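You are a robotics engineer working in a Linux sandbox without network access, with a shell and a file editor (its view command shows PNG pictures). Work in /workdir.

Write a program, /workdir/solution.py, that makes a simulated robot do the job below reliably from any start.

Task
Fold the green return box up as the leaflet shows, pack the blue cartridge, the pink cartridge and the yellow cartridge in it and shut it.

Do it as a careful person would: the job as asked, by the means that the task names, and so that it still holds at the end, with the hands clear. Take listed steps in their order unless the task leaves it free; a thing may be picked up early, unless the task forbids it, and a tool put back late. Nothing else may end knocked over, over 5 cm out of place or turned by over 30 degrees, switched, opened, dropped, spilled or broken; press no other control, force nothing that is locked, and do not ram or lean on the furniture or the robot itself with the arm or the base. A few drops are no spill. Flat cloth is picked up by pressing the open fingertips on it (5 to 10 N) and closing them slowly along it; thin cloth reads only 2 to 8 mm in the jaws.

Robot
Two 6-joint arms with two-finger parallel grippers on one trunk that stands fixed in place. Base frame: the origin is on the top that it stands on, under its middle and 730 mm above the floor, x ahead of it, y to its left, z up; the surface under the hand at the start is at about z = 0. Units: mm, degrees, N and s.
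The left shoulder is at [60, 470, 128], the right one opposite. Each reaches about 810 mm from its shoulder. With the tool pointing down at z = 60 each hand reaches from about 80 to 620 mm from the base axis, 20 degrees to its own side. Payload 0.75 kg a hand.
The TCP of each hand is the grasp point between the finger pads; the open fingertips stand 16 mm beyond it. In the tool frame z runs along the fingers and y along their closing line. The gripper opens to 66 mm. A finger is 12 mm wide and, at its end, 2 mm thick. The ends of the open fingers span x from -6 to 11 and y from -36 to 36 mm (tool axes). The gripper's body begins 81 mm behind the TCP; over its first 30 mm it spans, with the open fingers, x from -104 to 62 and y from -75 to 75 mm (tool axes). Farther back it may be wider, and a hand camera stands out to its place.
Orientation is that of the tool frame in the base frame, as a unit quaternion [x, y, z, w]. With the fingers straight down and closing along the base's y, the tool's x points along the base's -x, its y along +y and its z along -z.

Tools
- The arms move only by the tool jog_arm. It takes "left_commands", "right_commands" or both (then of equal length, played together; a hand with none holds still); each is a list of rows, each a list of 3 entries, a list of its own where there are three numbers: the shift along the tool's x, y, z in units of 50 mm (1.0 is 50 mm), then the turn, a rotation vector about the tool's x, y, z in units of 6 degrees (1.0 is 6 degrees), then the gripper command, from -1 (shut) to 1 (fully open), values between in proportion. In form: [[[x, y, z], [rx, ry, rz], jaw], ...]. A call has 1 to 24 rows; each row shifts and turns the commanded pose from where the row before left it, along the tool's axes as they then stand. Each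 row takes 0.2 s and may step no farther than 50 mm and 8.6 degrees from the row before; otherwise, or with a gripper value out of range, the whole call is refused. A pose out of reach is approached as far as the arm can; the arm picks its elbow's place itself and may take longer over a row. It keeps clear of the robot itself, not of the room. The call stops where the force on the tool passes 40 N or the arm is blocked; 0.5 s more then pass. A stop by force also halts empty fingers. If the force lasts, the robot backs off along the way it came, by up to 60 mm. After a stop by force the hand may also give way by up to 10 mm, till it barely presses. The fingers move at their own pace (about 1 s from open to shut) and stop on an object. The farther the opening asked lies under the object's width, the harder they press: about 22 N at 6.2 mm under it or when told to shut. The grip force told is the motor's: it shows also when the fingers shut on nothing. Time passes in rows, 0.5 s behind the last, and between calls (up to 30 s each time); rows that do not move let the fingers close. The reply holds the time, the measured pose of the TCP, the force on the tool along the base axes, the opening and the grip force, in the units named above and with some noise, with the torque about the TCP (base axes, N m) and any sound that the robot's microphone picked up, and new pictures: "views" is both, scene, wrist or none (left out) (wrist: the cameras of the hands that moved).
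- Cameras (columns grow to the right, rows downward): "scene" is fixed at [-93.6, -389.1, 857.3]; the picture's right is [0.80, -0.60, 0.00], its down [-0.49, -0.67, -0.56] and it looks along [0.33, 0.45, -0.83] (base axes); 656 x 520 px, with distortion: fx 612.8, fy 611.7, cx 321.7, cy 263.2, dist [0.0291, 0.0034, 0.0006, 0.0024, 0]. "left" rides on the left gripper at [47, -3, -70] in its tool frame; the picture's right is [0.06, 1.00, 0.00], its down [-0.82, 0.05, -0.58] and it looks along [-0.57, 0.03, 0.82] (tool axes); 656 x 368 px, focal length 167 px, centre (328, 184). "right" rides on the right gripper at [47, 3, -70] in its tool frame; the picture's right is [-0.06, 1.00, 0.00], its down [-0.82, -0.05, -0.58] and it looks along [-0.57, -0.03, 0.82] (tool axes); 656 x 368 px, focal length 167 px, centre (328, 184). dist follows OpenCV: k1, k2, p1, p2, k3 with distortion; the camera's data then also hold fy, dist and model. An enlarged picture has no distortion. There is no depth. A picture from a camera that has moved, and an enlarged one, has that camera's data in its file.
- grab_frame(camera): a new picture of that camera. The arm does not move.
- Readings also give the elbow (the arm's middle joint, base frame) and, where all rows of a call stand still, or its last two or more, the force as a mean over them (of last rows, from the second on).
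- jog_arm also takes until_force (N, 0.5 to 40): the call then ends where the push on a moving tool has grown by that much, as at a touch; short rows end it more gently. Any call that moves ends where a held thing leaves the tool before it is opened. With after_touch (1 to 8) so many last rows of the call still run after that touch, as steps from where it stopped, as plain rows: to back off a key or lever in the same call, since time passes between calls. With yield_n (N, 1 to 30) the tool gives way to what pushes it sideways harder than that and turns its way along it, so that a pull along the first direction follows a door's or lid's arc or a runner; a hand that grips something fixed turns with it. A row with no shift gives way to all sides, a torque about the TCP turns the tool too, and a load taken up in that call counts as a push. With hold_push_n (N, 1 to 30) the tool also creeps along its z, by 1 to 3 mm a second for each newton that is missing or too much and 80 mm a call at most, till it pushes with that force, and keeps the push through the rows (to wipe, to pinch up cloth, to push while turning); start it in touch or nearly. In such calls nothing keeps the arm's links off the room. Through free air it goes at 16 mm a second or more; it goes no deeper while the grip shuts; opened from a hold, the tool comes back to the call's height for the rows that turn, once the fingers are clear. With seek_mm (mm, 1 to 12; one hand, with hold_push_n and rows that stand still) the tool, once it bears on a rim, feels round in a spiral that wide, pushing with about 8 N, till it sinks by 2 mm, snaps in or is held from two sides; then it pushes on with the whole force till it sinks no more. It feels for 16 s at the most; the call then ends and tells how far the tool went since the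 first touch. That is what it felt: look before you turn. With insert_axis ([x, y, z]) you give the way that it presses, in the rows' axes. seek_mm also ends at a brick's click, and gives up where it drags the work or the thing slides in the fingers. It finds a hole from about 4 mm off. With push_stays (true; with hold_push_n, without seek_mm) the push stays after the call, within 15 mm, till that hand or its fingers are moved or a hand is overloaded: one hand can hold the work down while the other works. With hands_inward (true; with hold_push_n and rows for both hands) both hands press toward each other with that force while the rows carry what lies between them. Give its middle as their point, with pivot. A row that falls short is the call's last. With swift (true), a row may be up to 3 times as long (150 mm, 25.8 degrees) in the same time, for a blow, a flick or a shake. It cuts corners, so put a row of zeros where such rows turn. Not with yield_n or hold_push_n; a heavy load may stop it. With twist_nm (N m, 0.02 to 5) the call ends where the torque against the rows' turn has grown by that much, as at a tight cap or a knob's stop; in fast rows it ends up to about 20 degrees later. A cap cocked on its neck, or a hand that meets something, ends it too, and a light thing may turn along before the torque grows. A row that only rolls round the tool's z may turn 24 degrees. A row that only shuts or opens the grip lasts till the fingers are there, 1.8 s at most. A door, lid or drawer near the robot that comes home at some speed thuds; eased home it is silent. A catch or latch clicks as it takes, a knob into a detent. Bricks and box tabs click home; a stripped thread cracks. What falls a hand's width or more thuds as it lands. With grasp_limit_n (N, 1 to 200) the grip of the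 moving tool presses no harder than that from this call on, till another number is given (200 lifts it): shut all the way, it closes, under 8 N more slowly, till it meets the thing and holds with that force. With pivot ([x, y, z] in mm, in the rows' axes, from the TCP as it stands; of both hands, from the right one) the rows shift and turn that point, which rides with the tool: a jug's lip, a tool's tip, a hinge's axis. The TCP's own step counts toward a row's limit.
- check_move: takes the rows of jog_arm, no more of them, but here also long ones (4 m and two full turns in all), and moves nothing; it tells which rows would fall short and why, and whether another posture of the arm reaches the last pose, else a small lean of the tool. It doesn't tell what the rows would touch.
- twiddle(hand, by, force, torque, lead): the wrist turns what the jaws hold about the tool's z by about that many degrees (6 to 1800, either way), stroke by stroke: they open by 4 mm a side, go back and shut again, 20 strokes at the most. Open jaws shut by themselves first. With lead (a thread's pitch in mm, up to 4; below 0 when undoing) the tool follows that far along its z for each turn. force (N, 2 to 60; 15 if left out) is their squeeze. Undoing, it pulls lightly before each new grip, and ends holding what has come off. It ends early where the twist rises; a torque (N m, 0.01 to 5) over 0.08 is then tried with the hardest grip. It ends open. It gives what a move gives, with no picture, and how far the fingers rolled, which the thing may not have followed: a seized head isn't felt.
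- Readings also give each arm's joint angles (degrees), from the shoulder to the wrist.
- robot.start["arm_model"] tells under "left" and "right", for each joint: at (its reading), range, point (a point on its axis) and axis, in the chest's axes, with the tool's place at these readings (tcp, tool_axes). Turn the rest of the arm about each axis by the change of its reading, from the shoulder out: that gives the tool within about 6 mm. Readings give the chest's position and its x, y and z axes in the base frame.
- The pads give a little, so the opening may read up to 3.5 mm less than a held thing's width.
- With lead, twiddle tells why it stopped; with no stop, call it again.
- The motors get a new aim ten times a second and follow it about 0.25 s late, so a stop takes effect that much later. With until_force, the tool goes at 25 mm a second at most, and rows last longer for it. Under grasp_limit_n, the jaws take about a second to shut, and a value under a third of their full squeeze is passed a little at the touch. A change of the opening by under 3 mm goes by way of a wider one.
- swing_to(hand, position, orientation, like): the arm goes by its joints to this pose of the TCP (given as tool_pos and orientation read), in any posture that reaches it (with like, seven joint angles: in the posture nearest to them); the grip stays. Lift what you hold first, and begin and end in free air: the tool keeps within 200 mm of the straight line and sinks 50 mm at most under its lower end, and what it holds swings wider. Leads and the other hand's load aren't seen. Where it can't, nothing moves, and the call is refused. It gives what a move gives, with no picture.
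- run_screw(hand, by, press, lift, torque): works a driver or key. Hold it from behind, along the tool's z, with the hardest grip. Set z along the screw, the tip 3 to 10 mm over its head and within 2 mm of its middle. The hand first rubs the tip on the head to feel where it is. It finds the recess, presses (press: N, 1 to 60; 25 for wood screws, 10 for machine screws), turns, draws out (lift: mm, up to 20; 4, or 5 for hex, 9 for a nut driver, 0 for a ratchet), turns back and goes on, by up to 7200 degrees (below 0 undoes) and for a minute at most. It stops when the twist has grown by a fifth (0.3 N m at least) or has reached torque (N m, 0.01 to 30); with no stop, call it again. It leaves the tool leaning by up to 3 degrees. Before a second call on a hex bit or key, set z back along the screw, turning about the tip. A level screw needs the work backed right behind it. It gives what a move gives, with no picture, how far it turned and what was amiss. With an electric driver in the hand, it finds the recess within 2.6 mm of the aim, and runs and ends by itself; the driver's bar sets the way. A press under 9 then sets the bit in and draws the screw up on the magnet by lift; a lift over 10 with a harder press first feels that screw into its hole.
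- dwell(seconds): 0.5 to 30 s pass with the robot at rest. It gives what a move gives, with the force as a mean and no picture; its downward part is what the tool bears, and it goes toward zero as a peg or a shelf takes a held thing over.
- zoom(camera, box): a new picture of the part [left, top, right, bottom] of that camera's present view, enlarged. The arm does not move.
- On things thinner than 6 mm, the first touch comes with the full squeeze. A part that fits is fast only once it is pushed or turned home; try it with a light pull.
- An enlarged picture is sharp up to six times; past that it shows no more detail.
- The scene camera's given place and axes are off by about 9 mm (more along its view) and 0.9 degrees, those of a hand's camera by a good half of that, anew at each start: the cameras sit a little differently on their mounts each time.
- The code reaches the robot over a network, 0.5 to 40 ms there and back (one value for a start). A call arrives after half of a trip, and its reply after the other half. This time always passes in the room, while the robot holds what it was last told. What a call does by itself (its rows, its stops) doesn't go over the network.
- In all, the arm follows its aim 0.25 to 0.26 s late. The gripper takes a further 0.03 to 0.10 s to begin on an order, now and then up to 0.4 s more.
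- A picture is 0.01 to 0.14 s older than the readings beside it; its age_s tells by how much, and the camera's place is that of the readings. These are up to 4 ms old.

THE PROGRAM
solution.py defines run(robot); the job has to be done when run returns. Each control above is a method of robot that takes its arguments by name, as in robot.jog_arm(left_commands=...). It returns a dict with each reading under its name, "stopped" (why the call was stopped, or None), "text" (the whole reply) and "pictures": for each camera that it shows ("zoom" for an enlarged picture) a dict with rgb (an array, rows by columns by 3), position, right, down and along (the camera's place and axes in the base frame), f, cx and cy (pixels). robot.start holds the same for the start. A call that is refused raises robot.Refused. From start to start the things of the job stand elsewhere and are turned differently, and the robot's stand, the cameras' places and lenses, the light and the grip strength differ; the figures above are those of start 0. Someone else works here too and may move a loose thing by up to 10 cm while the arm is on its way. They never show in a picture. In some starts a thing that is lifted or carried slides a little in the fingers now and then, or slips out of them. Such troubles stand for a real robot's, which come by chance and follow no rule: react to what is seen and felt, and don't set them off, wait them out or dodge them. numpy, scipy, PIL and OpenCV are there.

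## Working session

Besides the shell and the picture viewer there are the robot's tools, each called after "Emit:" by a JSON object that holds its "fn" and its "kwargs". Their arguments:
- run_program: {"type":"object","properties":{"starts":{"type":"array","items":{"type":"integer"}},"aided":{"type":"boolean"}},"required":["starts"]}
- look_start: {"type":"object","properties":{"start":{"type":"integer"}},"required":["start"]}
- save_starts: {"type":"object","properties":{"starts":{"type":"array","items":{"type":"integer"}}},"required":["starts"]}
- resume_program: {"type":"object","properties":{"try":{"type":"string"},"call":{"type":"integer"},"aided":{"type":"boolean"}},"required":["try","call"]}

Start 0 reads:
clock: 0.0
left_tool_pos: [318.3, 153.6, 257.3]
left_orientation: [0.002, 1.0, 0.009, -0.007]
left_contact_force: [-0.1, 0.0, 0.1]
left_torque: [0.03, -0.02, -0.01]
left_gripper_width: 65.9
left_grasp_force: 0.1
left_joint angles: [50.8, 11.2, 0.0, 69.9, 0.0, 100.2, 50.5]
left_elbow: [134.0, 379.4, 413.0]
right_tool_pos: [312.3, -163.7, 248.3]
right_orientation: [-0.003, 1.0, -0.008, -0.007]
right_contact_force: [0.4, 0.1, -0.4]
right_torque: [-0.01, -0.01, -0.01]
right_gripper_width: 66.4
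right_grasp_force: 0.1
right_joint angles: [50.5, 8.4, 0.0, 75.5, 0.0, 97.3, 50.2]
right_elbow: [124.5, -391.4, 415.6]
chest position: [-0.1, -0.2, 128.1]
chest axes: [[1.0, 0.0004, 0.0], [-0.0004, 1.0, 0.0], [0.0, 0.0, 1.0]]
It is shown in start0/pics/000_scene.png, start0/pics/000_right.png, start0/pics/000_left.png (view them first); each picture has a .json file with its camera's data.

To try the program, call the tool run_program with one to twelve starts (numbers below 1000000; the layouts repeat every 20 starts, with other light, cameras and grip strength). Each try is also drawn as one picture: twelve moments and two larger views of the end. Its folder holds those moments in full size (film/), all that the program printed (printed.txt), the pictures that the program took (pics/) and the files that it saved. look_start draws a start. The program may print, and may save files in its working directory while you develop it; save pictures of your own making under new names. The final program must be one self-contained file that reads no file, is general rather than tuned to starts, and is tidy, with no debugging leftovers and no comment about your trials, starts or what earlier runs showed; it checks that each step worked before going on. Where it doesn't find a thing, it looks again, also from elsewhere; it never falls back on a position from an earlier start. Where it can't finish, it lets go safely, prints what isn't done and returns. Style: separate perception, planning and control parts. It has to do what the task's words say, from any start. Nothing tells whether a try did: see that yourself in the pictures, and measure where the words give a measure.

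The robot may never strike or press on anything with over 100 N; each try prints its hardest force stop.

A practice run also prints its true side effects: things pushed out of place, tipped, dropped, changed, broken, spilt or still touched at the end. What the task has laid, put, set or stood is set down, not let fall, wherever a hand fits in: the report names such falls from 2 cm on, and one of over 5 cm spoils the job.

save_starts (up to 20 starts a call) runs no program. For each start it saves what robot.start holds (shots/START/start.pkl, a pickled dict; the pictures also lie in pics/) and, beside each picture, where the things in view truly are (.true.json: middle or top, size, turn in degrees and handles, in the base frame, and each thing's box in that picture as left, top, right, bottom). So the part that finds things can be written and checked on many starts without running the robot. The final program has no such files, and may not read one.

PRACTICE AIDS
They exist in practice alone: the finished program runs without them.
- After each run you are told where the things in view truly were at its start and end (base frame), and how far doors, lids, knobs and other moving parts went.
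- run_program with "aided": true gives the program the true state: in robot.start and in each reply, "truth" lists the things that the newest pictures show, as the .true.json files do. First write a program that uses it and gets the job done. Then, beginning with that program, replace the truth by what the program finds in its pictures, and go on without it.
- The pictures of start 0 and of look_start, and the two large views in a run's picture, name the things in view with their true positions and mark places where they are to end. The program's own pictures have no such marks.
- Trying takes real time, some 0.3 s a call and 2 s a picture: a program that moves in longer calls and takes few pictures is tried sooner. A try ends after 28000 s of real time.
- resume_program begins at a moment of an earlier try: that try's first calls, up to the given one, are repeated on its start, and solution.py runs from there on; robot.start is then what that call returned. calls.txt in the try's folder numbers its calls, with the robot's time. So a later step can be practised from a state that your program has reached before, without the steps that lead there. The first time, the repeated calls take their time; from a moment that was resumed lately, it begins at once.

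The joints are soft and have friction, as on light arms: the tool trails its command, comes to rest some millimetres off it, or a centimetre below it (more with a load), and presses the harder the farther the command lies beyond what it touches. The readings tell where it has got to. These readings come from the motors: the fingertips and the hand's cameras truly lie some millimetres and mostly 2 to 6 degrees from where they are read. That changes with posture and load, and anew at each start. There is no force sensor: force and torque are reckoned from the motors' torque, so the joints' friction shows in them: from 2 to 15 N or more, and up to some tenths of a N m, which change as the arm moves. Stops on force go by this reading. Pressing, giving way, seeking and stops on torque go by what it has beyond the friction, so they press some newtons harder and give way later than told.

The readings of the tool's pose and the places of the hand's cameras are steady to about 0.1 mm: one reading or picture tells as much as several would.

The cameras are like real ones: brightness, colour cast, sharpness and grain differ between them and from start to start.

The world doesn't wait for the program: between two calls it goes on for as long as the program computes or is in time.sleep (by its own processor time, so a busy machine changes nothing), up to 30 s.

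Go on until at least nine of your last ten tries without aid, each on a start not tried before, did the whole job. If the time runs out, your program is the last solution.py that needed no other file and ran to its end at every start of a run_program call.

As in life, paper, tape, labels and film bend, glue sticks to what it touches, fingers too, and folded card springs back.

```bash
cd /workdir; ls -laR . | head -50; nproc; free -g; python3 -c "import numpy, scipy, cv2, PIL; print(numpy.__version__, scipy.__version__, cv2.__version__, PIL.__version__)"; cat start0/pics/*.json
```

```text
.:
total 16
drwxr-xr-x  4 agent agent 4096 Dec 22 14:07 .
drwxr-xr-x 22 root  root  4096 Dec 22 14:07 ..
drwxr-xr-x  2 agent agent 4096 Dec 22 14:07 pics
drwxr-xr-x  3 agent agent 4096 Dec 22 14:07 start0

./pics:
total 8
drwxr-xr-x 2 agent agent 4096 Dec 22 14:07 .
drwxr-xr-x 4 agent agent 4096 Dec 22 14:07 ..

./start0:
total 12
drwxr-xr-x 3 agent agent 4096 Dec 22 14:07 .
drwxr-xr-x 4 agent agent 4096 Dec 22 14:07 ..
drwxr-xr-x 2 agent agent 4096 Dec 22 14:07 pics

./start0/pics:
total 1004
drwxr-xr-x 2 agent agent   4096 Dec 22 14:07 .
drwxr-xr-x 3 agent agent   4096 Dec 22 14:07 ..
-rw-r--r-- 1 agent agent    195 Jan  1  1970 000_left.json
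-rw-r--r-- 1 agent agent 290132 Jan  1  1970 000_left.png
-rw-r--r-- 1 agent agent    197 Jan  1  1970 000_right.json
-rw-r--r-- 1 agent agent 276118 Jan  1  1970 000_right.png
-rw-r--r-- 1 agent agent    271 Jan  1  1970 000_scene.json
-rw-r--r-- 1 agent agent 437230 Jan  1  1970 000_scene.png
2
               total        used        free      shared  buff/cache   available
Mem:               3           0           3           0           0           3
Swap:              0           0           0
2.3.5 1.16.1 4.12.0 12.3.0
{"position": [272.0, 148.9, 327.3], "right": [-0.0539, 0.9984, 0.0168], "down": [0.8256, 0.0351, 0.5631], "along": [0.5616, 0.0442, -0.8262], "f": 166.8, "cx": 328.0, "cy": 184.0, "age_s": 0.024}{"position": [266.4, -160.0, 319.0], "right": [0.0556, 0.9983, -0.0181], "down": [0.8254, -0.0358, 0.5634], "along": [0.5617, -0.0463, -0.826], "f": 166.8, "cx": 328.0, "cy": 184.0, "age_s": 0.023}{"position": [-93.6, -389.1, 857.3], "right": [0.8026, -0.5965, 0.0], "down": [-0.4942, -0.665, -0.5599], "along": [0.334, 0.4494, -0.8286], "f": 612.8, "cx": 321.7, "cy": 263.2, "fy": 611.7, "dist": [0.0291, 0.0034, 0.0006, 0.0024, 0], "model": "radial", "age_s": 0.021}
```

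View /workdir/start0/pics/000_scene.png

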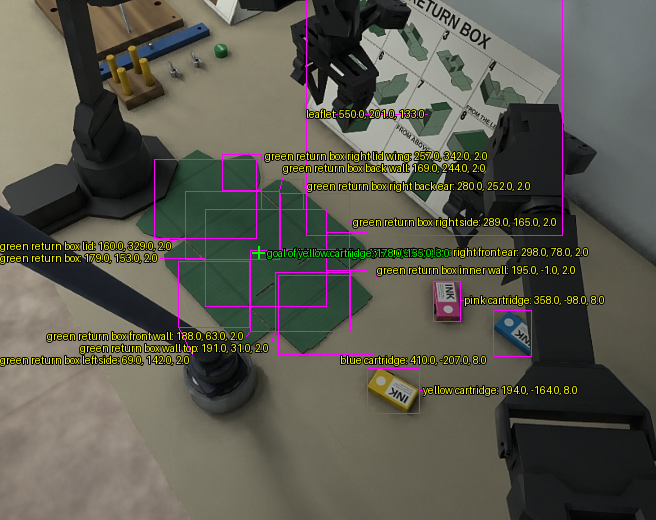

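View /workdir/start0/pics/000_right.png

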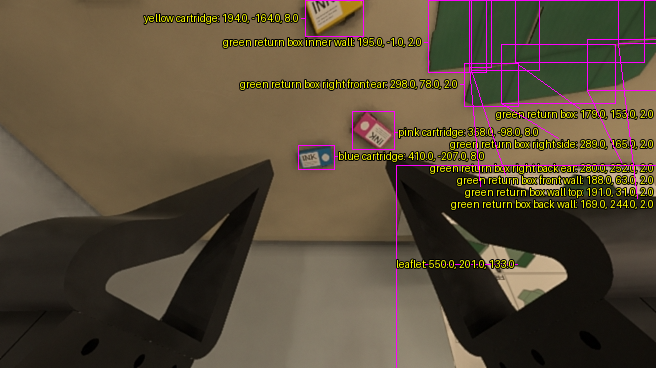

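View /workdir/start0/pics/000_left.png

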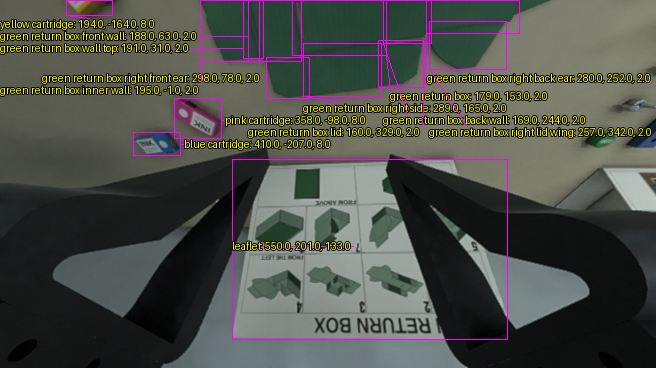

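Emit:
{"fn": "save_starts", "kwargs": {"starts": [0,1,2,3,4,5,6,7,8,9,10,11,12,13,14,15,16,17,18,19]}}

```text
shots/0: start.pkl, pics/000_scene.true.json, pics/000_right.true.json, pics/000_left.true.json
shots/1: start.pkl, pics/000_scene.true.json, pics/000_right.true.json, pics/000_left.true.json
shots/2: start.pkl, pics/000_scene.true.json, pics/000_right.true.json, pics/000_left.true.json
shots/3: start.pkl, pics/000_scene.true.json, pics/000_right.true.json, pics/000_left.true.json
shots/4: start.pkl, pics/000_scene.true.json, pics/000_right.true.json, pics/000_left.true.json
shots/5: start.pkl, pics/000_scene.true.json, pics/000_right.true.json, pics/000_left.true.json
shots/6: start.pkl, pics/000_scene.true.json, pics/000_right.true.json, pics/000_left.true.json
shots/7: start.pkl, pics/000_scene.true.json, pics/000_right.true.json, pics/000_left.true.json
shots/8: start.pkl, pics/000_scene.true.json, pics/000_right.true.json, pics/000_left.true.json
shots/9: start.pkl, pics/000_scene.true.json, pics/000_right.true.json, pics/000_left.true.json
shots/10: start.pkl, pics/000_scene.true.json, pics/000_right.true.json, pics/000_left.true.json
shots/11: start.pkl, pics/000_scene.true.json, pics/000_right.true.json, pics/000_left.true.json
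shots/12: start.pkl, pics/000_scene.true.json, pics/000_right.true.json, pics/000_left.true.json
shots/13: start.pkl, pics/000_scene.true.json, pics/000_right.true.json, pics/000_left.true.json
shots/14: start.pkl, pics/000_scene.true.json, pics/000_right.true.json, pics/000_left.true.json
shots/15: start.pkl, pics/000_scene.true.json, pics/000_right.true.json, pics/000_left.true.json
shots/16: start.pkl, pics/000_scene.true.json, pics/000_right.true.json, pics/000_left.true.json
shots/17: start.pkl, pics/000_scene.true.json, pics/000_right.true.json, pics/000_left.true.json
shots/18: start.pkl, pics/000_scene.true.json, pics/000_right.true.json, pics/000_left.true.json
shots/19: start.pkl, pics/000_scene.true.json, pics/000_right.true.json, pics/000_left.true.json
```

```bash
cd /workdir; ls -R shots/0; cat shots/0/pics/000_scene.true.json; python3 -c "
import pickle
s=pickle.load(open('shots/0/start.pkl','rb'))
for k,v in s.items():
    if k!='pictures': print(k,':',v)
print({k:{a:(b if a!='rgb' else b.shape) for a,b in v.items()} for k,v in s['pictures'].items()})
"
```

```text
shots/0:
pics
start.pkl

shots/0/pics:
000_left.json
000_left.png
000_left.true.json
000_right.json
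000_right.png
000_right.true.json
000_scene.json
000_scene.png
000_scene.true.json
{"time_s": 0.0, "things": [{"name": "green return box", "centre": [179.0, 153.0, 2.0], "size": [163.0, 123.0, 3.0], "yaw": 6.0, "tilt": 0, "foot_top_z": [0.0, 3.0], "box": [205, 209, 326, 306]}, {"name": "blue cartridge", "centre": [410.0, -207.0, 8.0], "size": [66.0, 39.0, 16.0], "yaw": 98.0, "tilt": 0, "foot_top_z": [0.0, 16.0], "box": [493, 310, 531, 356]}, {"name": "green return box inside", "top": [178.0, 155.0, 3.0], "size": [136.0, 86.0], "yaw": 6.0}, {"name": "pink cartridge", "centre": [358.0, -98.0, 8.0], "size": [66.0, 39.0, 16.0], "yaw": -127.0, "tilt": 0, "foot_top_z": [0.0, 16.0], "box": [433, 281, 460, 321]}, {"name": "yellow cartridge", "centre": [194.0, -164.0, 8.0], "size": [66.0, 39.0, 16.0], "yaw": 111.0, "tilt": 0, "foot_top_z": [0.0, 16.0], "box": [367, 368, 419, 413]}, {"name": "green return box right side", "centre": [289.0, 165.0, 2.0], "moves": "turns", "axis": [0.1, -0.99, 0.0], "pivot": [260.0, 162.0, 2.0], "now": -0.0, "shut_open": [90.0, 0.0], "box": [280, 193, 349, 249]}, {"name": "green return box right front ear", "centre": [298.0, 78.0, 2.0], "handles": [[296.0, 55.0, 2.0]], "moves": "turns", "axis": [-0.99, -0.1, 0.0], "pivot": [295.0, 107.0, 2.0], "now": -0.0, "shut_open": [90.0, 0.0], "box": [326, 232, 367, 270]}, {"name": "green return box right back ear", "centre": [280.0, 252.0, 2.0], "handles": [[273.0, 274.0, 2.0]], "moves": "turns", "axis": [0.99, 0.1, 0.0], "pivot": [283.0, 223.0, 2.0], "now": 0.0, "shut_open": [90.0, 0.0], "box": [261, 179, 303, 209]}, {"name": "leaflet", "centre": [550.0, 201.0, 133.0], "size": [420.0, 193.0, 265.0], "yaw": -88.0, "tilt": 0, "foot_top_z": [0.0, 265.0], "box": [306, -3, 562, 235]}, {"name": "green return box front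 wall", "centre": [188.0, 63.0, 2.0], "moves": "turns", "axis": [-0.99, -0.1, 0.0], "pivot": [185.0, 92.0, 2.0], "now": -0.0, "shut_open": [90.0, 0.0], "box": [250, 250, 349, 331]}, {"name": "green return box wall top", "centre": [191.0, 31.0, 2.0], "moves": "turns", "axis": [-0.99, -0.1, 0.0], "pivot": [191.0, 34.0, 2.0], "now": -0.0, "shut_open": [90.0, 0.0], "box": [275, 272, 350, 331]}, {"name": "green return box back wall", "centre": [169.0, 244.0, 2.0], "moves": "turns", "axis": [0.99, 0.1, 0.0], "pivot": [172.0, 215.0, 2.0], "now": -0.0, "shut_open": [90.0, 0.0], "box": [185, 191, 279, 259]}, {"name": "green return box inner wall", "centre": [195.0, -1.0, 2.0], "handles": [[197.0, -21.0, 2.0]], "moves": "turns", "axis": [-0.99, -0.1, 0.0], "pivot": [192.0, 28.0, 2.0], "now": -0.0, "shut_open": [90.0, 0.0], "box": [278, 275, 373, 354]}, {"name": "green return box right lid wing", "centre": [257.0, 342.0, 2.0], "handles": [[277.0, 358.0, 2.0]], "moves": "turns", "axis": [0.1, -0.99, 0.0], "pivot": [237.0, 337.0, 2.0], "now": 0.0, "shut_open": [90.0, 0.0], "box": [222, 154, 261, 190]}, {"name": "green return box lid", "centre": [160.0, 329.0, 2.0], "moves": "turns", "axis": [0.99, 0.1, 0.0], "pivot": [166.0, 272.0, 2.0], "now": -0.0, "shut_open": [90.0, 0.0], "box": [154, 159, 256, 238]}, {"name": "green return box left side", "centre": [69.0, 142.0, 2.0], "moves": "turns", "axis": [-0.1, 0.99, 0.0], "pivot": [98.0, 145.0, 2.0], "now": -0.0, "shut_open": [90.0, 0.0], "box": [178, 261, 249, 327]}]}stopped : None
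text : clock: 0.0
left_tool_pos: [318.3, 153.6, 257.3]
left_orientation: [0.002, 1.0, 0.009, -0.007]
left_contact_force: [-0.1, 0.0, 0.1]
left_torque: [0.03, -0.02, -0.01]
left_gripper_width: 65.9
left_grasp_force: 0.1
left_joint angles: [50.8, 11.2, 0.0, 69.9, 0.0, 100.2, 50.5]
left_elbow: [134.0, 379.4, 413.0]
right_tool_pos: [312.3, -163.7, 248.3]
right_orientation: [-0.003, 1.0, -0.008, -0.007]
right_contact_force: [0.4, 0.1, -0.4]
right_torque: [-0.01, -0.01, -0.01]
right_gripper_width: 66.4
right_grasp_force: 0.1
right_joint angles: [50.5, 8.4, 0.0, 75.5, 0.0, 97.3, 50.2]
right_elbow: [124.5, -391.4, 415.6]
chest position: [-0.1, -0.2, 128.1]
chest axes: [[1.0, 0.0004, 0.0], [-0.0004, 1.0, 0.0], [0.0, 0.0, 1.0]]
clock : 0.0
left_tool_pos : [318.3, 153.6, 257.3]
left_orientation : [0.002, 1.0, 0.009, -0.007]
left_contact_force : [-0.1, 0.0, 0.1]
left_torque : [0.03, -0.02, -0.01]
left_gripper_width : 65.9
left_grasp_force : 0.1
left_joint angles : [50.8, 11.2, 0.0, 69.9, 0.0, 100.2, 50.5]
left_elbow : [134.0, 379.4, 413.0]
right_tool_pos : [312.3, -163.7, 248.3]
right_orientation : [-0.003, 1.0, -0.008, -0.007]
right_contact_force : [0.4, 0.1, -0.4]
right_torque : [-0.01, -0.01, -0.01]
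right_gripper_width : 66.4
right_grasp_force : 0.1
right_joint angles : [50.5, 8.4, 0.0, 75.5, 0.0, 97.3, 50.2]
right_elbow : [124.5, -391.4, 415.6]
chest position : [-0.1, -0.2, 128.1]
chest axes : [[1.0, 0.0004, 0.0], [-0.0004, 1.0, 0.0], [0.0, 0.0, 1.0]]
arm_model : {'left': {'at': [50.78, 11.2, 0.0, 69.93, 0.0, 100.16, 50.49], 'range': [[-175.0, 175.0], [-104.0, 70.0], [0.0, 0.0], [2.0, 178.0], [-175.0, 175.0], [-105.0, 126.0], [-175.0, 175.0]], 'point': [[60.0, 470.0, -48.0], [60.0, 470.0, 0.0], [60.0, 470.0, 0.0], [133.8, 379.6, 282.8], [258.7, 226.5, 313.6], [321.2, 149.9, 329.0], [319.7, 151.8, 224.3]], 'axis': [[0.0, 0.0, -1.0], [0.7747, 0.6323, 0.0], [0.0, 0.0, 0.0], [0.7747, 0.6323, 0.0], [-0.6247, 0.7655, -0.1542], [0.7747, 0.6323, 0.0], [0.0142, -0.0174, 0.9997]], 'slides': [False, False, False, False, False, False, False], 'tcp': [318.4, 153.4, 129.3], 'tool_axes': [[-0.9999, 0.0042, 0.0135], [0.0045, 0.9998, 0.0174], [-0.0134, 0.0174, -0.9998]]}, 'right': {'at': [50.5, 8.37, 0.0, 75.52, 0.05, 97.34, 50.15], 'range': [[-175.0, 175.0], [-104.0, 70.0], [0.0, 0.0], [2.0, 178.0], [-175.0, 175.0], [-105.0, 126.0], [-175.0, 175.0]], 'point': [[60.0, -470.0, -48.0], [60.0, -470.0, 0.0], [60.0, -470.0, 0.0], [125.2, -390.8, 288.2], [251.7, -237.4, 309.5], [315.0, -160.7, 320.1], [313.5, -162.4, 215.4]], 'axis': [[0.0, 0.0, 1.0], [-0.7716, 0.6361, 0.0], [0.0, 0.0, 0.0], [-0.7716, 0.6361, 0.0], [0.6325, 0.7672, 0.1064], [-0.7717, 0.636, 0.0008], [-0.0142, -0.016, -0.9998]], 'slides': [False, False, False, False, False, False, False], 'tcp': [312.2, -163.9, 120.4], 'tool_axes': [[-0.9999, -0.0053, 0.0135], [-0.0055, 0.9999, -0.016], [-0.0134, -0.016, -0.9998]]}}
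{'scene': {'position': array([ -93.6, -389.1,  857.3]), 'right': array([ 0.8026, -0.5965,  0.    ]), 'down': array([-0.4942, -0.665 , -0.5599]), 'along': array([ 0.334 ,  0.4494, -0.8286]), 'f': 612.8, 'cx': 321.7, 'cy': 263.2, 'fy': 611.7, 'dist': array([0.0291, 0.0034, 0.0006, 0.0024, 0.    ]), 'model': 'radial', 'age_s': 0.021, 'rgb': (520, 656, 3)}, 'right': {'position': array([ 266.4, -160. ,  319. ]), 'right': array([ 0.0556,  0.9983, -0.0181]), 'down': array([ 0.8254, -0.0358,  0.5634]), 'along': array([ 0.5617, -0.0463, -0.826 ]), 'f': 166.8, 'cx': 328.0, 'cy': 184.0, 'age_s': 0.023, 'rgb': (368, 656, 3)}, 'left': {'position': array([272. , 148.9, 327.3]), 'right': array([-0.0539,  0.9984,  0.0168]), 'down': array([0.8256, 0.0351, 0.5631]), 'along': array([ 0.5616,  0.0442, -0.8262]), 'f': 166.8, 'cx': 328.0, 'cy': 184.0, 'age_s': 0.024, 'rgb': (368, 656, 3)}}
```

```bash
cd /workdir; mkdir -p v; python3 -c "
from PIL import Image
for k in range(2):
    im=Image.new('RGB',(656*3,520*3+0))
    for i in range(9):
        im.paste(Image.open(f'shots/{k*9+i}/pics/000_scene.png'),((i%3)*656,(i//3)*520))
    im.save(f'v/m{k}.png')
"
```

```text
(no output)
```

View /workdir/v/m0.png

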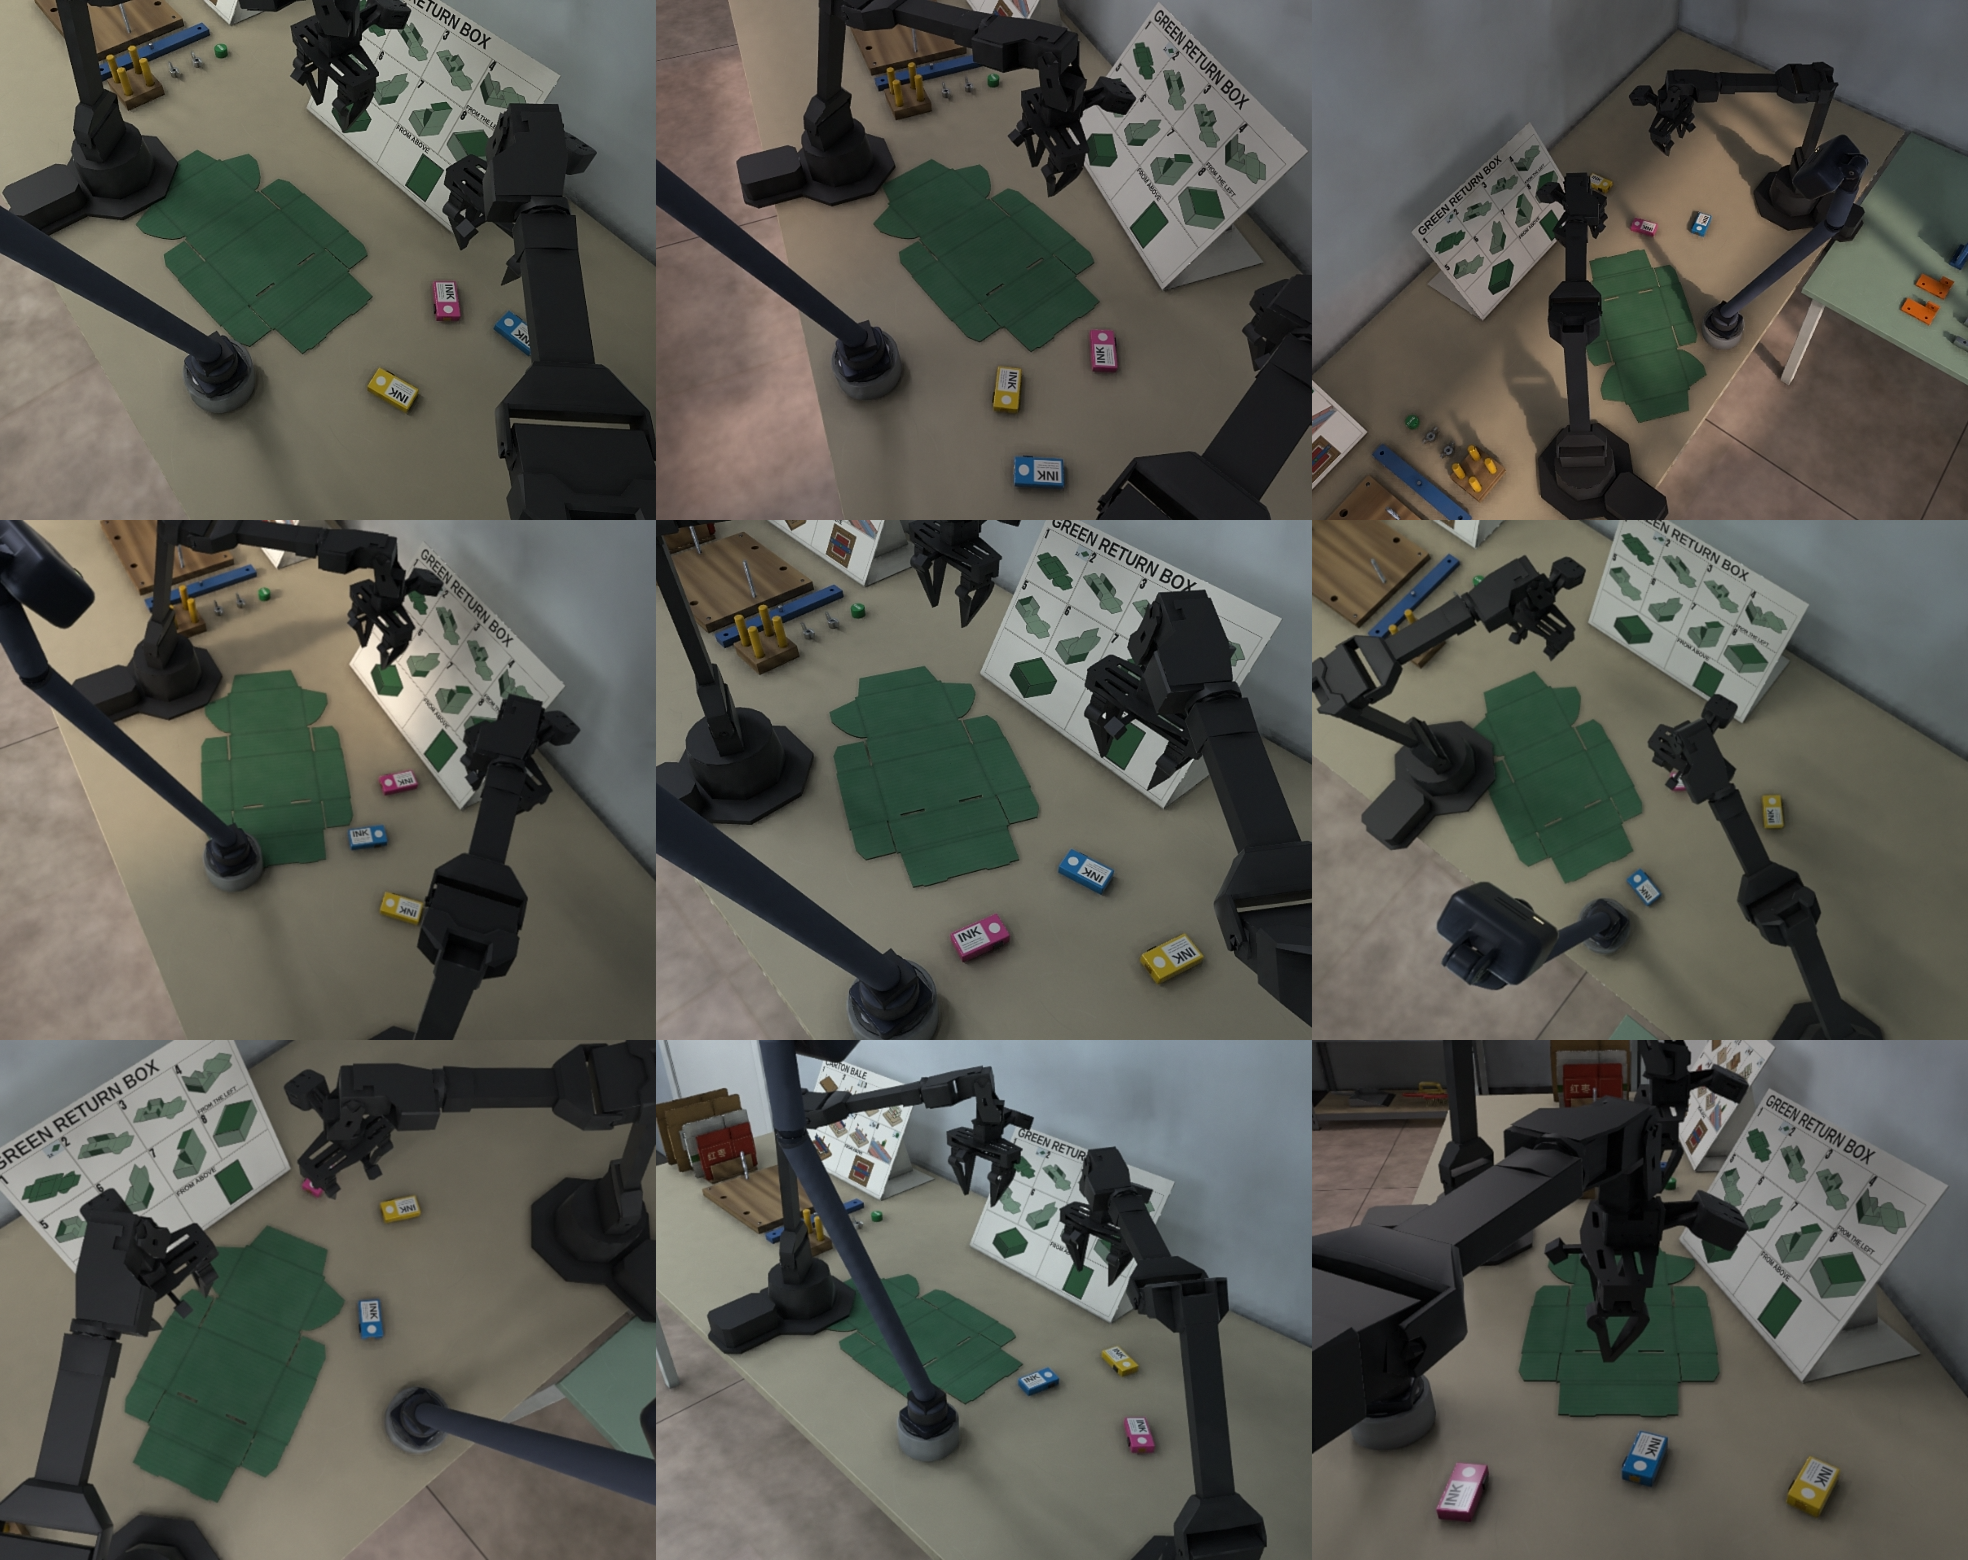

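View /workdir/v/m1.png

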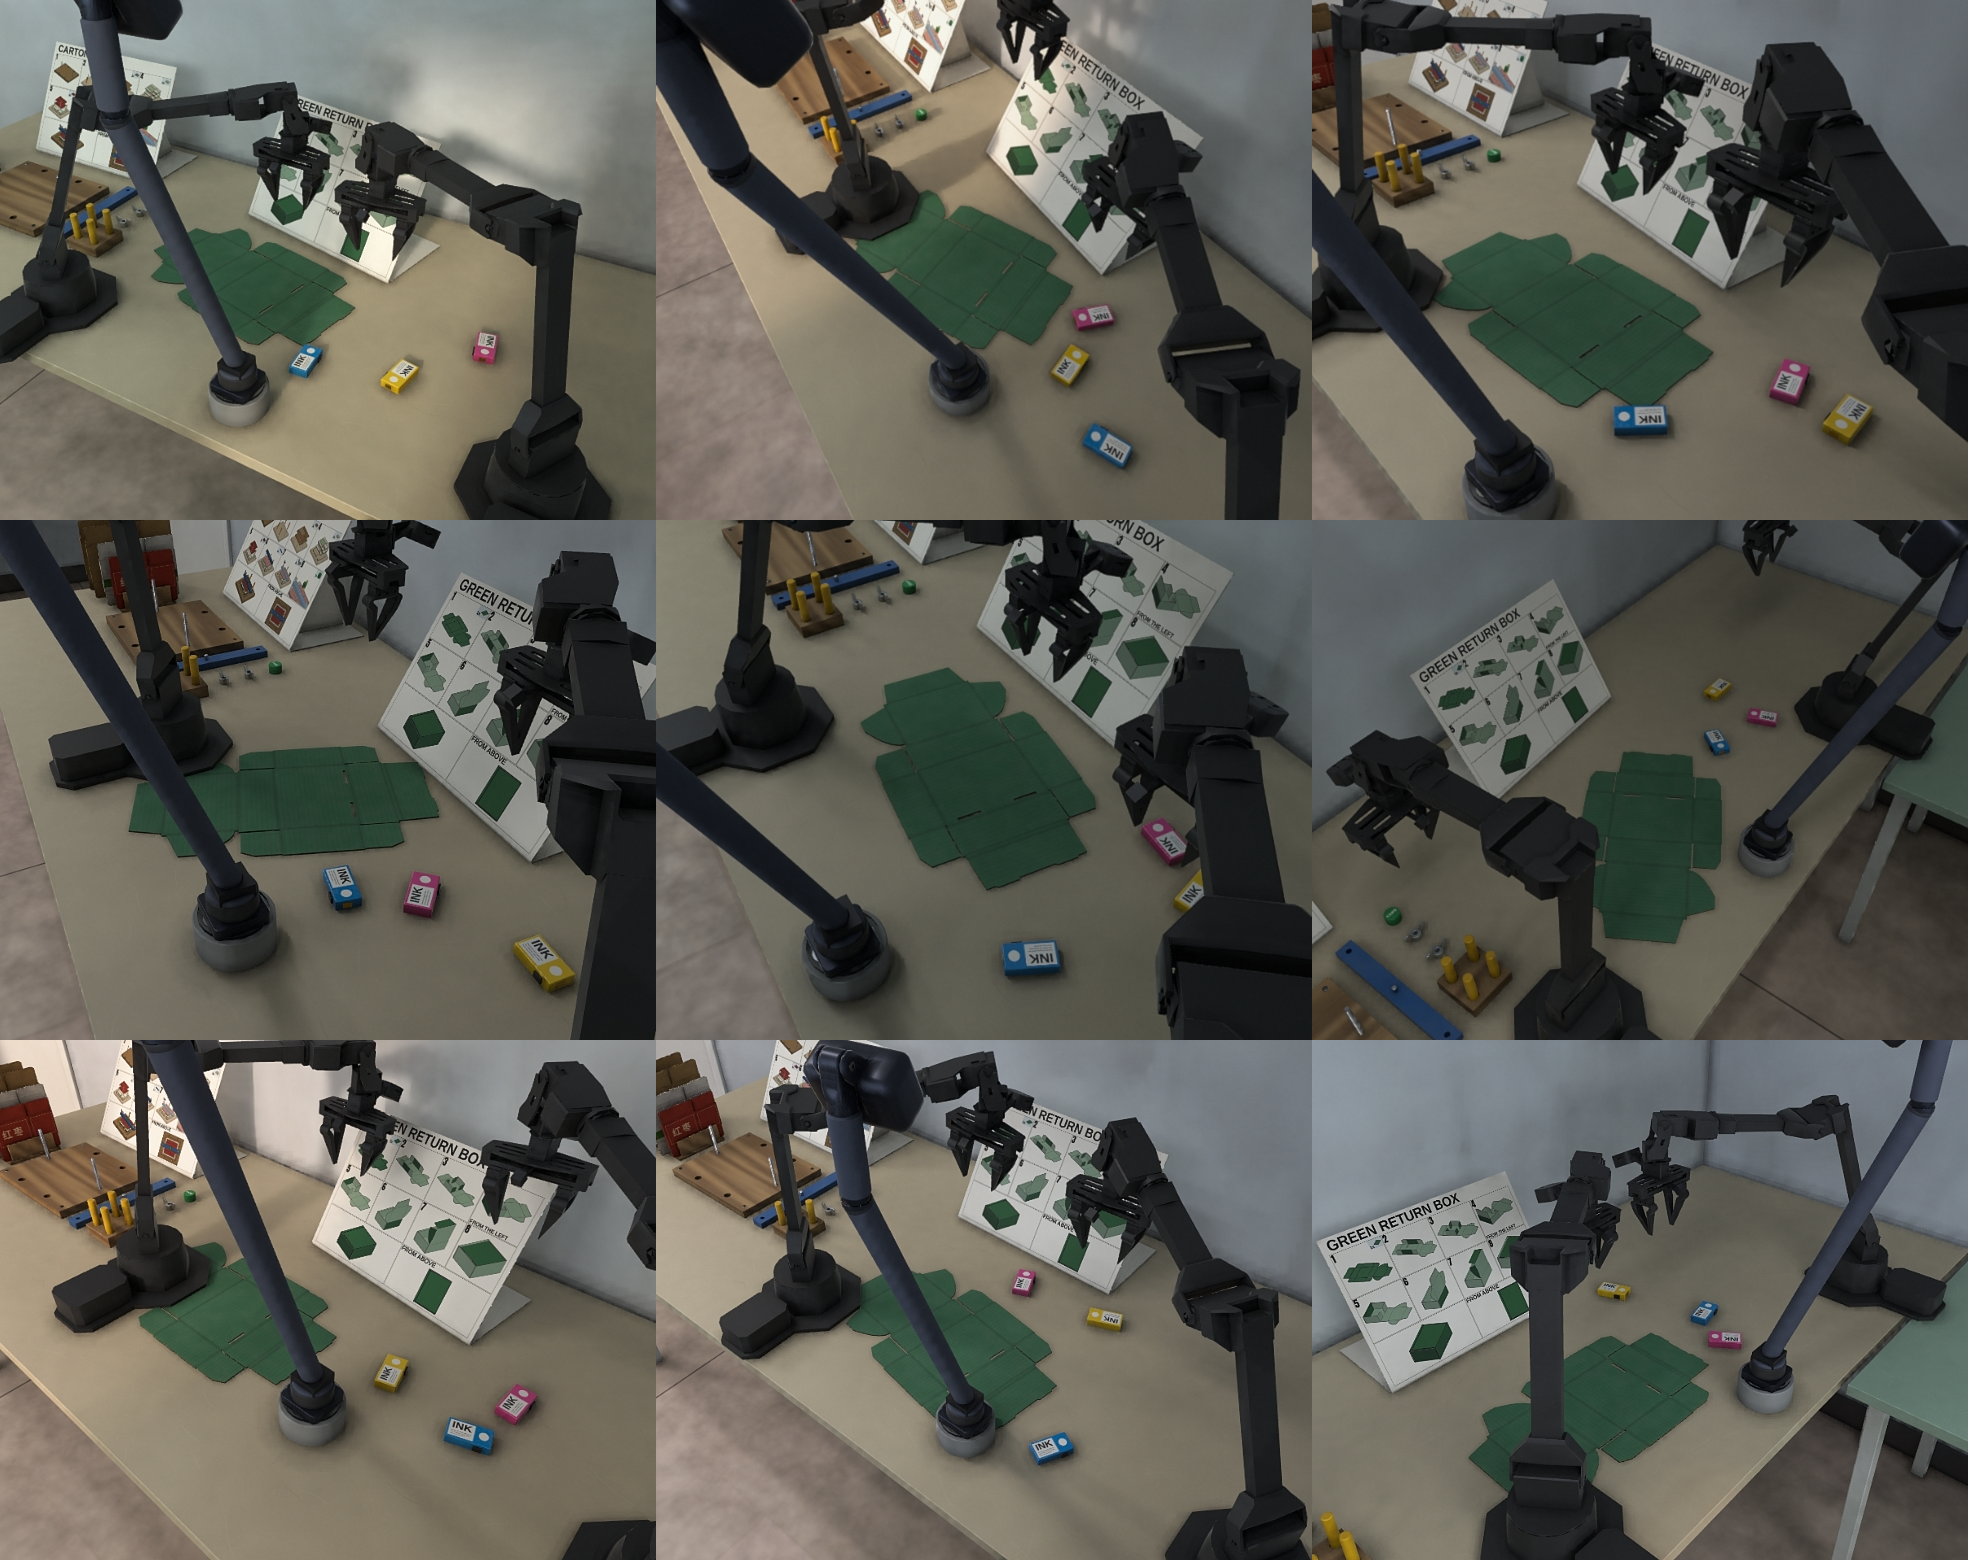

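```bash
cd /workdir; python3 -c "
import json,pickle
for s in range(20):
    d={}
    for c in ['left','right','scene']:
        for t in json.load(open(f'shots/{s}/pics/000_{c}.true.json'))['things']: d[t['name']]=t
    b=d['green return box']
    st=pickle.load(open(f'shots/{s}/start.pkl','rb'))
    print(s,b['centre'],b['size'],b['yaw'],d.get('green return box inside',{}).get('size'),[ (d[k+' cartridge']['centre'][:2],d[k+' cartridge']['yaw'],d[k+' cartridge']['size']) for k in ['blue','pink','yellow'] if k+' cartridge' in d], d['leaflet']['centre'],d['leaflet']['yaw'], st['arm_model']['left']['point'][1])
"
```

```text
0 [179.0, 153.0, 2.0] [163.0, 123.0, 3.0] 6.0 [136.0, 86.0] [([410.0, -207.0], 98.0, [66.0, 39.0, 16.0]), ([358.0, -98.0], -127.0, [66.0, 39.0, 16.0]), ([194.0, -164.0], 111.0, [66.0, 39.0, 16.0])] [550.0, 201.0, 133.0] -88.0 [60.0, 470.0, 0.0]
1 [263.0, 135.0, 2.0] [163.0, 123.0, 3.0] 17.0 [136.0, 86.0] [([178.0, -237.0], 156.0, [66.0, 39.0, 16.0]), ([350.0, -104.0], 66.0, [66.0, 39.0, 16.0]), ([184.0, -110.0], -118.0, [66.0, 39.0, 16.0])] [605.0, 168.0, 133.0] -93.0 [60.0, 470.0, 0.0]
2 [208.0, 85.0, 2.0] [163.0, 123.0, 3.0] 50.0 [136.0, 86.0] [([220.0, -245.0], 104.0, [66.0, 39.0, 16.0]), ([341.0, -148.0], 17.0, [66.0, 39.0, 16.0]), ([535.0, -198.0], -174.0, [66.0, 39.0, 16.0])] [602.0, 117.0, 133.0] -89.0 [60.0, 470.0, 0.0]
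3 [143.0, 134.0, 2.0] [163.0, 123.0, 3.0] -21.0 [136.0, 86.0] [([234.0, -64.0], -19.0, [66.0, 39.0, 16.0]), ([347.0, 15.0], 167.0, [66.0, 39.0, 16.0]), ([217.0, -208.0], 133.0, [66.0, 39.0, 16.0])] [514.0, 120.0, 133.0] -90.0 [60.0, 470.0, 0.0]
4 [269.0, 260.0, 2.0] [163.0, 123.0, 3.0] -24.0 [136.0, 86.0] [([314.0, -14.0], 104.0, [66.0, 39.0, 16.0]), ([138.0, 5.0], -15.0, [66.0, 39.0, 16.0]), ([293.0, -169.0], 165.0, [66.0, 39.0, 16.0])] [588.0, 192.0, 133.0] -92.0 [60.0, 470.0, 0.0]Traceback (most recent call last):
  File "<string>", line 9, in <module>
    print(s,b['centre'],b['size'],b['yaw'],d.get('green return box inside',{}).get('size'),[ (d[k+' cartridge']['centre'][:2],d[k+' cartridge']['yaw'],d[k+' cartridge']['size']) for k in ['blue','pink','yellow'] if k+' cartridge' in d], d['leaflet']['centre'],d['leaflet']['yaw'], st['arm_model']['left']['point'][1])
                                                                                                                                                                                                                                             ~^^^^^^^^^^^
KeyError: 'leaflet'
```

```bash
cd /workdir; python3 -c "
import json,pickle
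for s in range(20):
    d={}
    for c in ['left','right','scene']:
        for t in json.load(open(f'shots/{s}/pics/000_{c}.true.json'))['things']: d[t['name']]=t
    b=d['green return box']
    st=pickle.load(open(f'shots/{s}/start.pkl','rb'))
    print(s,b['centre'][:2],b['size'],b['yaw'],[ (d[k+' cartridge']['centre'][:2],d[k+' cartridge']['yaw']) for k in ['blue','pink','yellow'] if k+' cartridge' in d], d.get('leaflet',{}).get('centre'),d.get('leaflet',{}).get('yaw'), st['arm_model']['left']['point'][1], st['chest position'], st['left_tool_pos'], st['pictures']['scene']['position'], round(st['pictures']['scene']['f']), st['pictures']['left']['f'])
    if s in (1,2,3,4,6,14,12):
        for k,t in d.items():
            if 'box' in k: print('    ',k,{a:b for a,b in t.items() if a in('centre','handles','pivot','now','axis')})
" | cut -c1-330 | grep -v '^     green' ; python3 -c "
import json
names=set()
for s in range(20):
    for c in ['left','right','scene']:
        for t in json.load(open(f'/workdir/shots/{s}/pics/000_{c}.true.json'))['things']: names.add(t['name'])
print(names)"
cat > solution.py <<'E'
import numpy as np
def run(robot):
    p=robot.start['pictures']['scene']
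    print(robot.start.get('truth'))
    robot.zoom(camera='scene',box=[0,120,240,360])
    robot.zoom(camera='scene',box=[0,160,130,290])
    robot.zoom(camera='scene',box=[100,130,230,260])
    robot.zoom(camera='scene',box=[50,230,210,350])
E
```

```text
0 [179.0, 153.0] [163.0, 123.0, 3.0] 6.0 [([410.0, -207.0], 98.0), ([358.0, -98.0], -127.0), ([194.0, -164.0], 111.0)] [550.0, 201.0, 133.0] -88.0 [60.0, 470.0, 0.0] [-0.1, -0.2, 128.1] [318.3, 153.6, 257.3] [ -93.6 -389.1  857.3] 613 166.8
1 [263.0, 135.0] [163.0, 123.0, 3.0] 17.0 [([178.0, -237.0], 156.0), ([350.0, -104.0], 66.0), ([184.0, -110.0], -118.0)] [605.0, 168.0, 133.0] -93.0 [60.0, 470.0, 0.0] [-0.0, -0.1, 127.8] [335.1, 110.5, 204.0] [  16.6 -468.6  823.1] 578 166.8
2 [208.0, 85.0] [163.0, 123.0, 3.0] 50.0 [([220.0, -245.0], 104.0), ([341.0, -148.0], 17.0), ([535.0, -198.0], -174.0)] [602.0, 117.0, 133.0] -89.0 [60.0, 470.0, 0.0] [-0.1, 0.1, 127.9] [342.3, 81.3, 203.3] [-312.3  791.5 1525.2] 696 166.8
3 [143.0, 134.0] [163.0, 123.0, 3.0] -21.0 [([234.0, -64.0], -19.0), ([347.0, 15.0], 167.0), ([217.0, -208.0], 133.0)] [514.0, 120.0, 133.0] -90.0 [60.0, 470.0, 0.0] [-0.2, 0.1, 128.2] [379.0, 173.6, 204.5] [-135.3 -570.3 1101.6] 696 166.8
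4 [269.0, 260.0] [163.0, 123.0, 3.0] -24.0 [([314.0, -14.0], 104.0), ([138.0, 5.0], -15.0), ([293.0, -169.0], 165.0)] [588.0, 192.0, 133.0] -92.0 [60.0, 470.0, 0.0] [-0.0, -0.1, 128.1] [382.2, 336.6, 225.2] [-155.5 -297.1  750.1] 662 166.8
5 [170.0, 244.0] [163.0, 123.0, 3.0] -27.0 [([109.0, -15.0], 76.0), ([340.0, 45.0], -50.0), ([393.0, -133.0], 39.0)] None None [60.0, 470.0, 0.0] [0.1, -0.0, 127.9] [311.6, 379.5, 256.8] [-116.  -146.2 1336.4] 681 166.8
6 [251.0, 197.0] [163.0, 123.0, 3.0] -153.0 [([179.0, -54.0], 145.0), ([449.0, -160.0], 108.0), ([306.0, -235.0], 64.0)] None None [60.0, 470.0, 0.0] [-0.1, 0.1, 128.0] [299.6, 187.9, 266.9] [-8.000e-01  2.013e+02  9.807e+02] 601 166.8
7 [170.0, 201.0] [163.0, 123.0, 3.0] 1.0 [([228.0, -38.0], -15.0), ([249.0, -237.0], -133.0), ([379.0, -103.0], -108.0)] [568.0, 192.0, 133.0] -91.0 [60.0, 470.0, 0.0] [0.0, 0.1, 128.0] [301.7, 185.6, 281.5] [-503.5 -635.8  844.9] 696 166.8
8 [297.0, 162.0] [163.0, 123.0, 3.0] -6.0 [([301.0, -99.0], -115.0), ([100.0, -127.0], 77.0), ([481.0, -157.0], -130.0)] [572.0, 243.0, 133.0] -77.0 [60.0, 470.0, 0.0] [-0.0, -0.0, 127.9] [355.4, 220.3, 226.3] [ 230.1 -634.9  586.2] 652 166.8
9 [288.0, 145.0] [163.0, 123.0, 3.0] -12.0 [([138.0, -47.0], 5.0), ([329.0, -310.0], -168.0), ([185.0, -206.0], 171.0)] [566.0, 114.0, 133.0] -102.0 [60.0, 470.0, 0.0] [-0.0, 0.0, 127.8] [337.3, 103.0, 204.3] [-659.6 -530.3  857.5] 696 166.8
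10 [146.0, 195.0] [163.0, 123.0, 3.0] 22.0 [([137.0, -206.0], 113.0), ([268.0, -20.0], 158.0), ([174.0, -74.0], 20.0)] [448.0, 250.0, 133.0] -92.0 [60.0, 470.0, 0.0] [-0.1, -0.1, 127.9] [365.1, 334.3, 298.0] [-165.1 -352.9  845.4] 531 166.8
11 [260.0, 186.0] [163.0, 123.0, 3.0] 4.0 [([184.0, -15.0], 140.0), ([377.0, -103.0], 21.0), ([377.0, -188.0], -173.0)] [582.0, 293.0, 133.0] -96.0 [60.0, 470.0, 0.0] [-0.0, -0.1, 128.0] [365.4, 200.8, 204.9] [-230.4 -444.2  678.3] 696 166.8
12 [221.0, 225.0] [163.0, 123.0, 3.0] 69.0 [([154.0, 15.0], -103.0), ([243.0, -45.0], 45.0), ([302.0, -203.0], -94.0)] [513.0, 152.0, 133.0] -91.0 [60.0, 470.0, 0.0] [0.0, -0.1, 128.1] [322.5, 267.1, 258.3] [-175.5 -571.1  639.3] 696 166.8
13 [295.0, 174.0] [163.0, 123.0, 3.0] -7.0 [([189.0, -112.0], 153.0), ([448.0, -62.0], 85.0), ([424.0, -152.0], 16.0)] [598.0, 319.0, 133.0] -88.0 [60.0, 470.0, 0.0] [-0.1, -0.1, 128.0] [385.1, 161.1, 204.5] [ -72.6 -444.3  766.9] 696 166.8
14 [228.0, 49.0] [163.0, 123.0, 3.0] 32.0 [([240.0, -210.0], 145.0), ([201.0, -347.0], 20.0), ([339.0, -371.0], 88.0)] [613.0, 800.0, 133.0] -90.0 [60.0, 470.0, 0.0] [0.0, -0.1, 127.8] [394.3, 469.6, 202.4] [-269.2  790.5 1027.7] 691 166.8
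15 [88.0, 271.0] [163.0, 123.0, 3.0] 0.0 [([124.0, -195.0], -71.0), ([228.0, -219.0], -2.0), ([152.0, -39.0], 16.0)] [423.0, 99.0, 133.0] -98.0 [60.0, 470.0, 0.0] [-0.1, 0.1, 128.0] [383.4, 243.8, 205.2] [-401.7 -366.9  682.1] 558 166.8
16 [142.0, 131.0] [163.0, 123.0, 3.0] -10.0 [([61.0, -136.0], -29.0), ([370.0, 148.0], 23.0), ([383.0, -41.0], 111.0)] [555.0, 201.0, 133.0] -91.0 [60.0, 470.0, 0.0] [0.2, -0.0, 128.0] [292.6, 199.8, 288.7] [-536.5 -471.7  982.3] 696 166.8
17 [210.0, 177.0] [163.0, 123.0, 3.0] -2.0 [([233.0, -133.0], -77.0), ([146.0, -84.0], 35.0), ([438.0, -67.0], -160.0)] [608.0, 239.0, 133.0] -91.0 [60.0, 470.0, 0.0] [0.1, 0.1, 128.0] [328.2, 128.5, 202.9] [-459.8  891.   846.6] 696 166.8
18 [161.0, 222.0] [163.0, 123.0, 3.0] -8.0 [([376.0, -16.0], 96.0), ([284.0, -186.0], 72.0), ([247.0, -68.0], 158.0)] [545.0, 180.0, 133.0] -88.0 [60.0, 470.0, 0.0] [-0.3, 0.1, 128.0] [428.2, 300.1, 205.1] [ -52.2 -458.2  744.6] 696 166.8
19 [270.0, 44.0] [163.0, 123.0, 3.0] 20.0 [([238.0, -247.0], -177.0), ([115.0, -129.0], -128.0), ([443.0, -140.0], 19.0)] [553.0, 123.0, 133.0] -91.0 [60.0, 470.0, 0.0] [0.0, 0.0, 128.0] [351.7, 19.8, 201.5] [-155.7 -401.5  813.6] 696 166.8
{'green return box inner wall', 'bale marker', 'green return box right lid wing', 'green return box back wall', 'green return box left side', 'leaflet', 'green return box inside', 'green return box left back ear', 'green return box front wall', 'yellow cartridge', 'wing nut', 'green return box left front ear', 'blue cartridge', 'pink cartridge', 'green return box lid flap', 'green return box', 'green return box right back ear', 'green return box right front ear', 'green return box right side', 'green return box lid', 'green return box left lid wing', 'guide post', 'green return box wall top'}
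```

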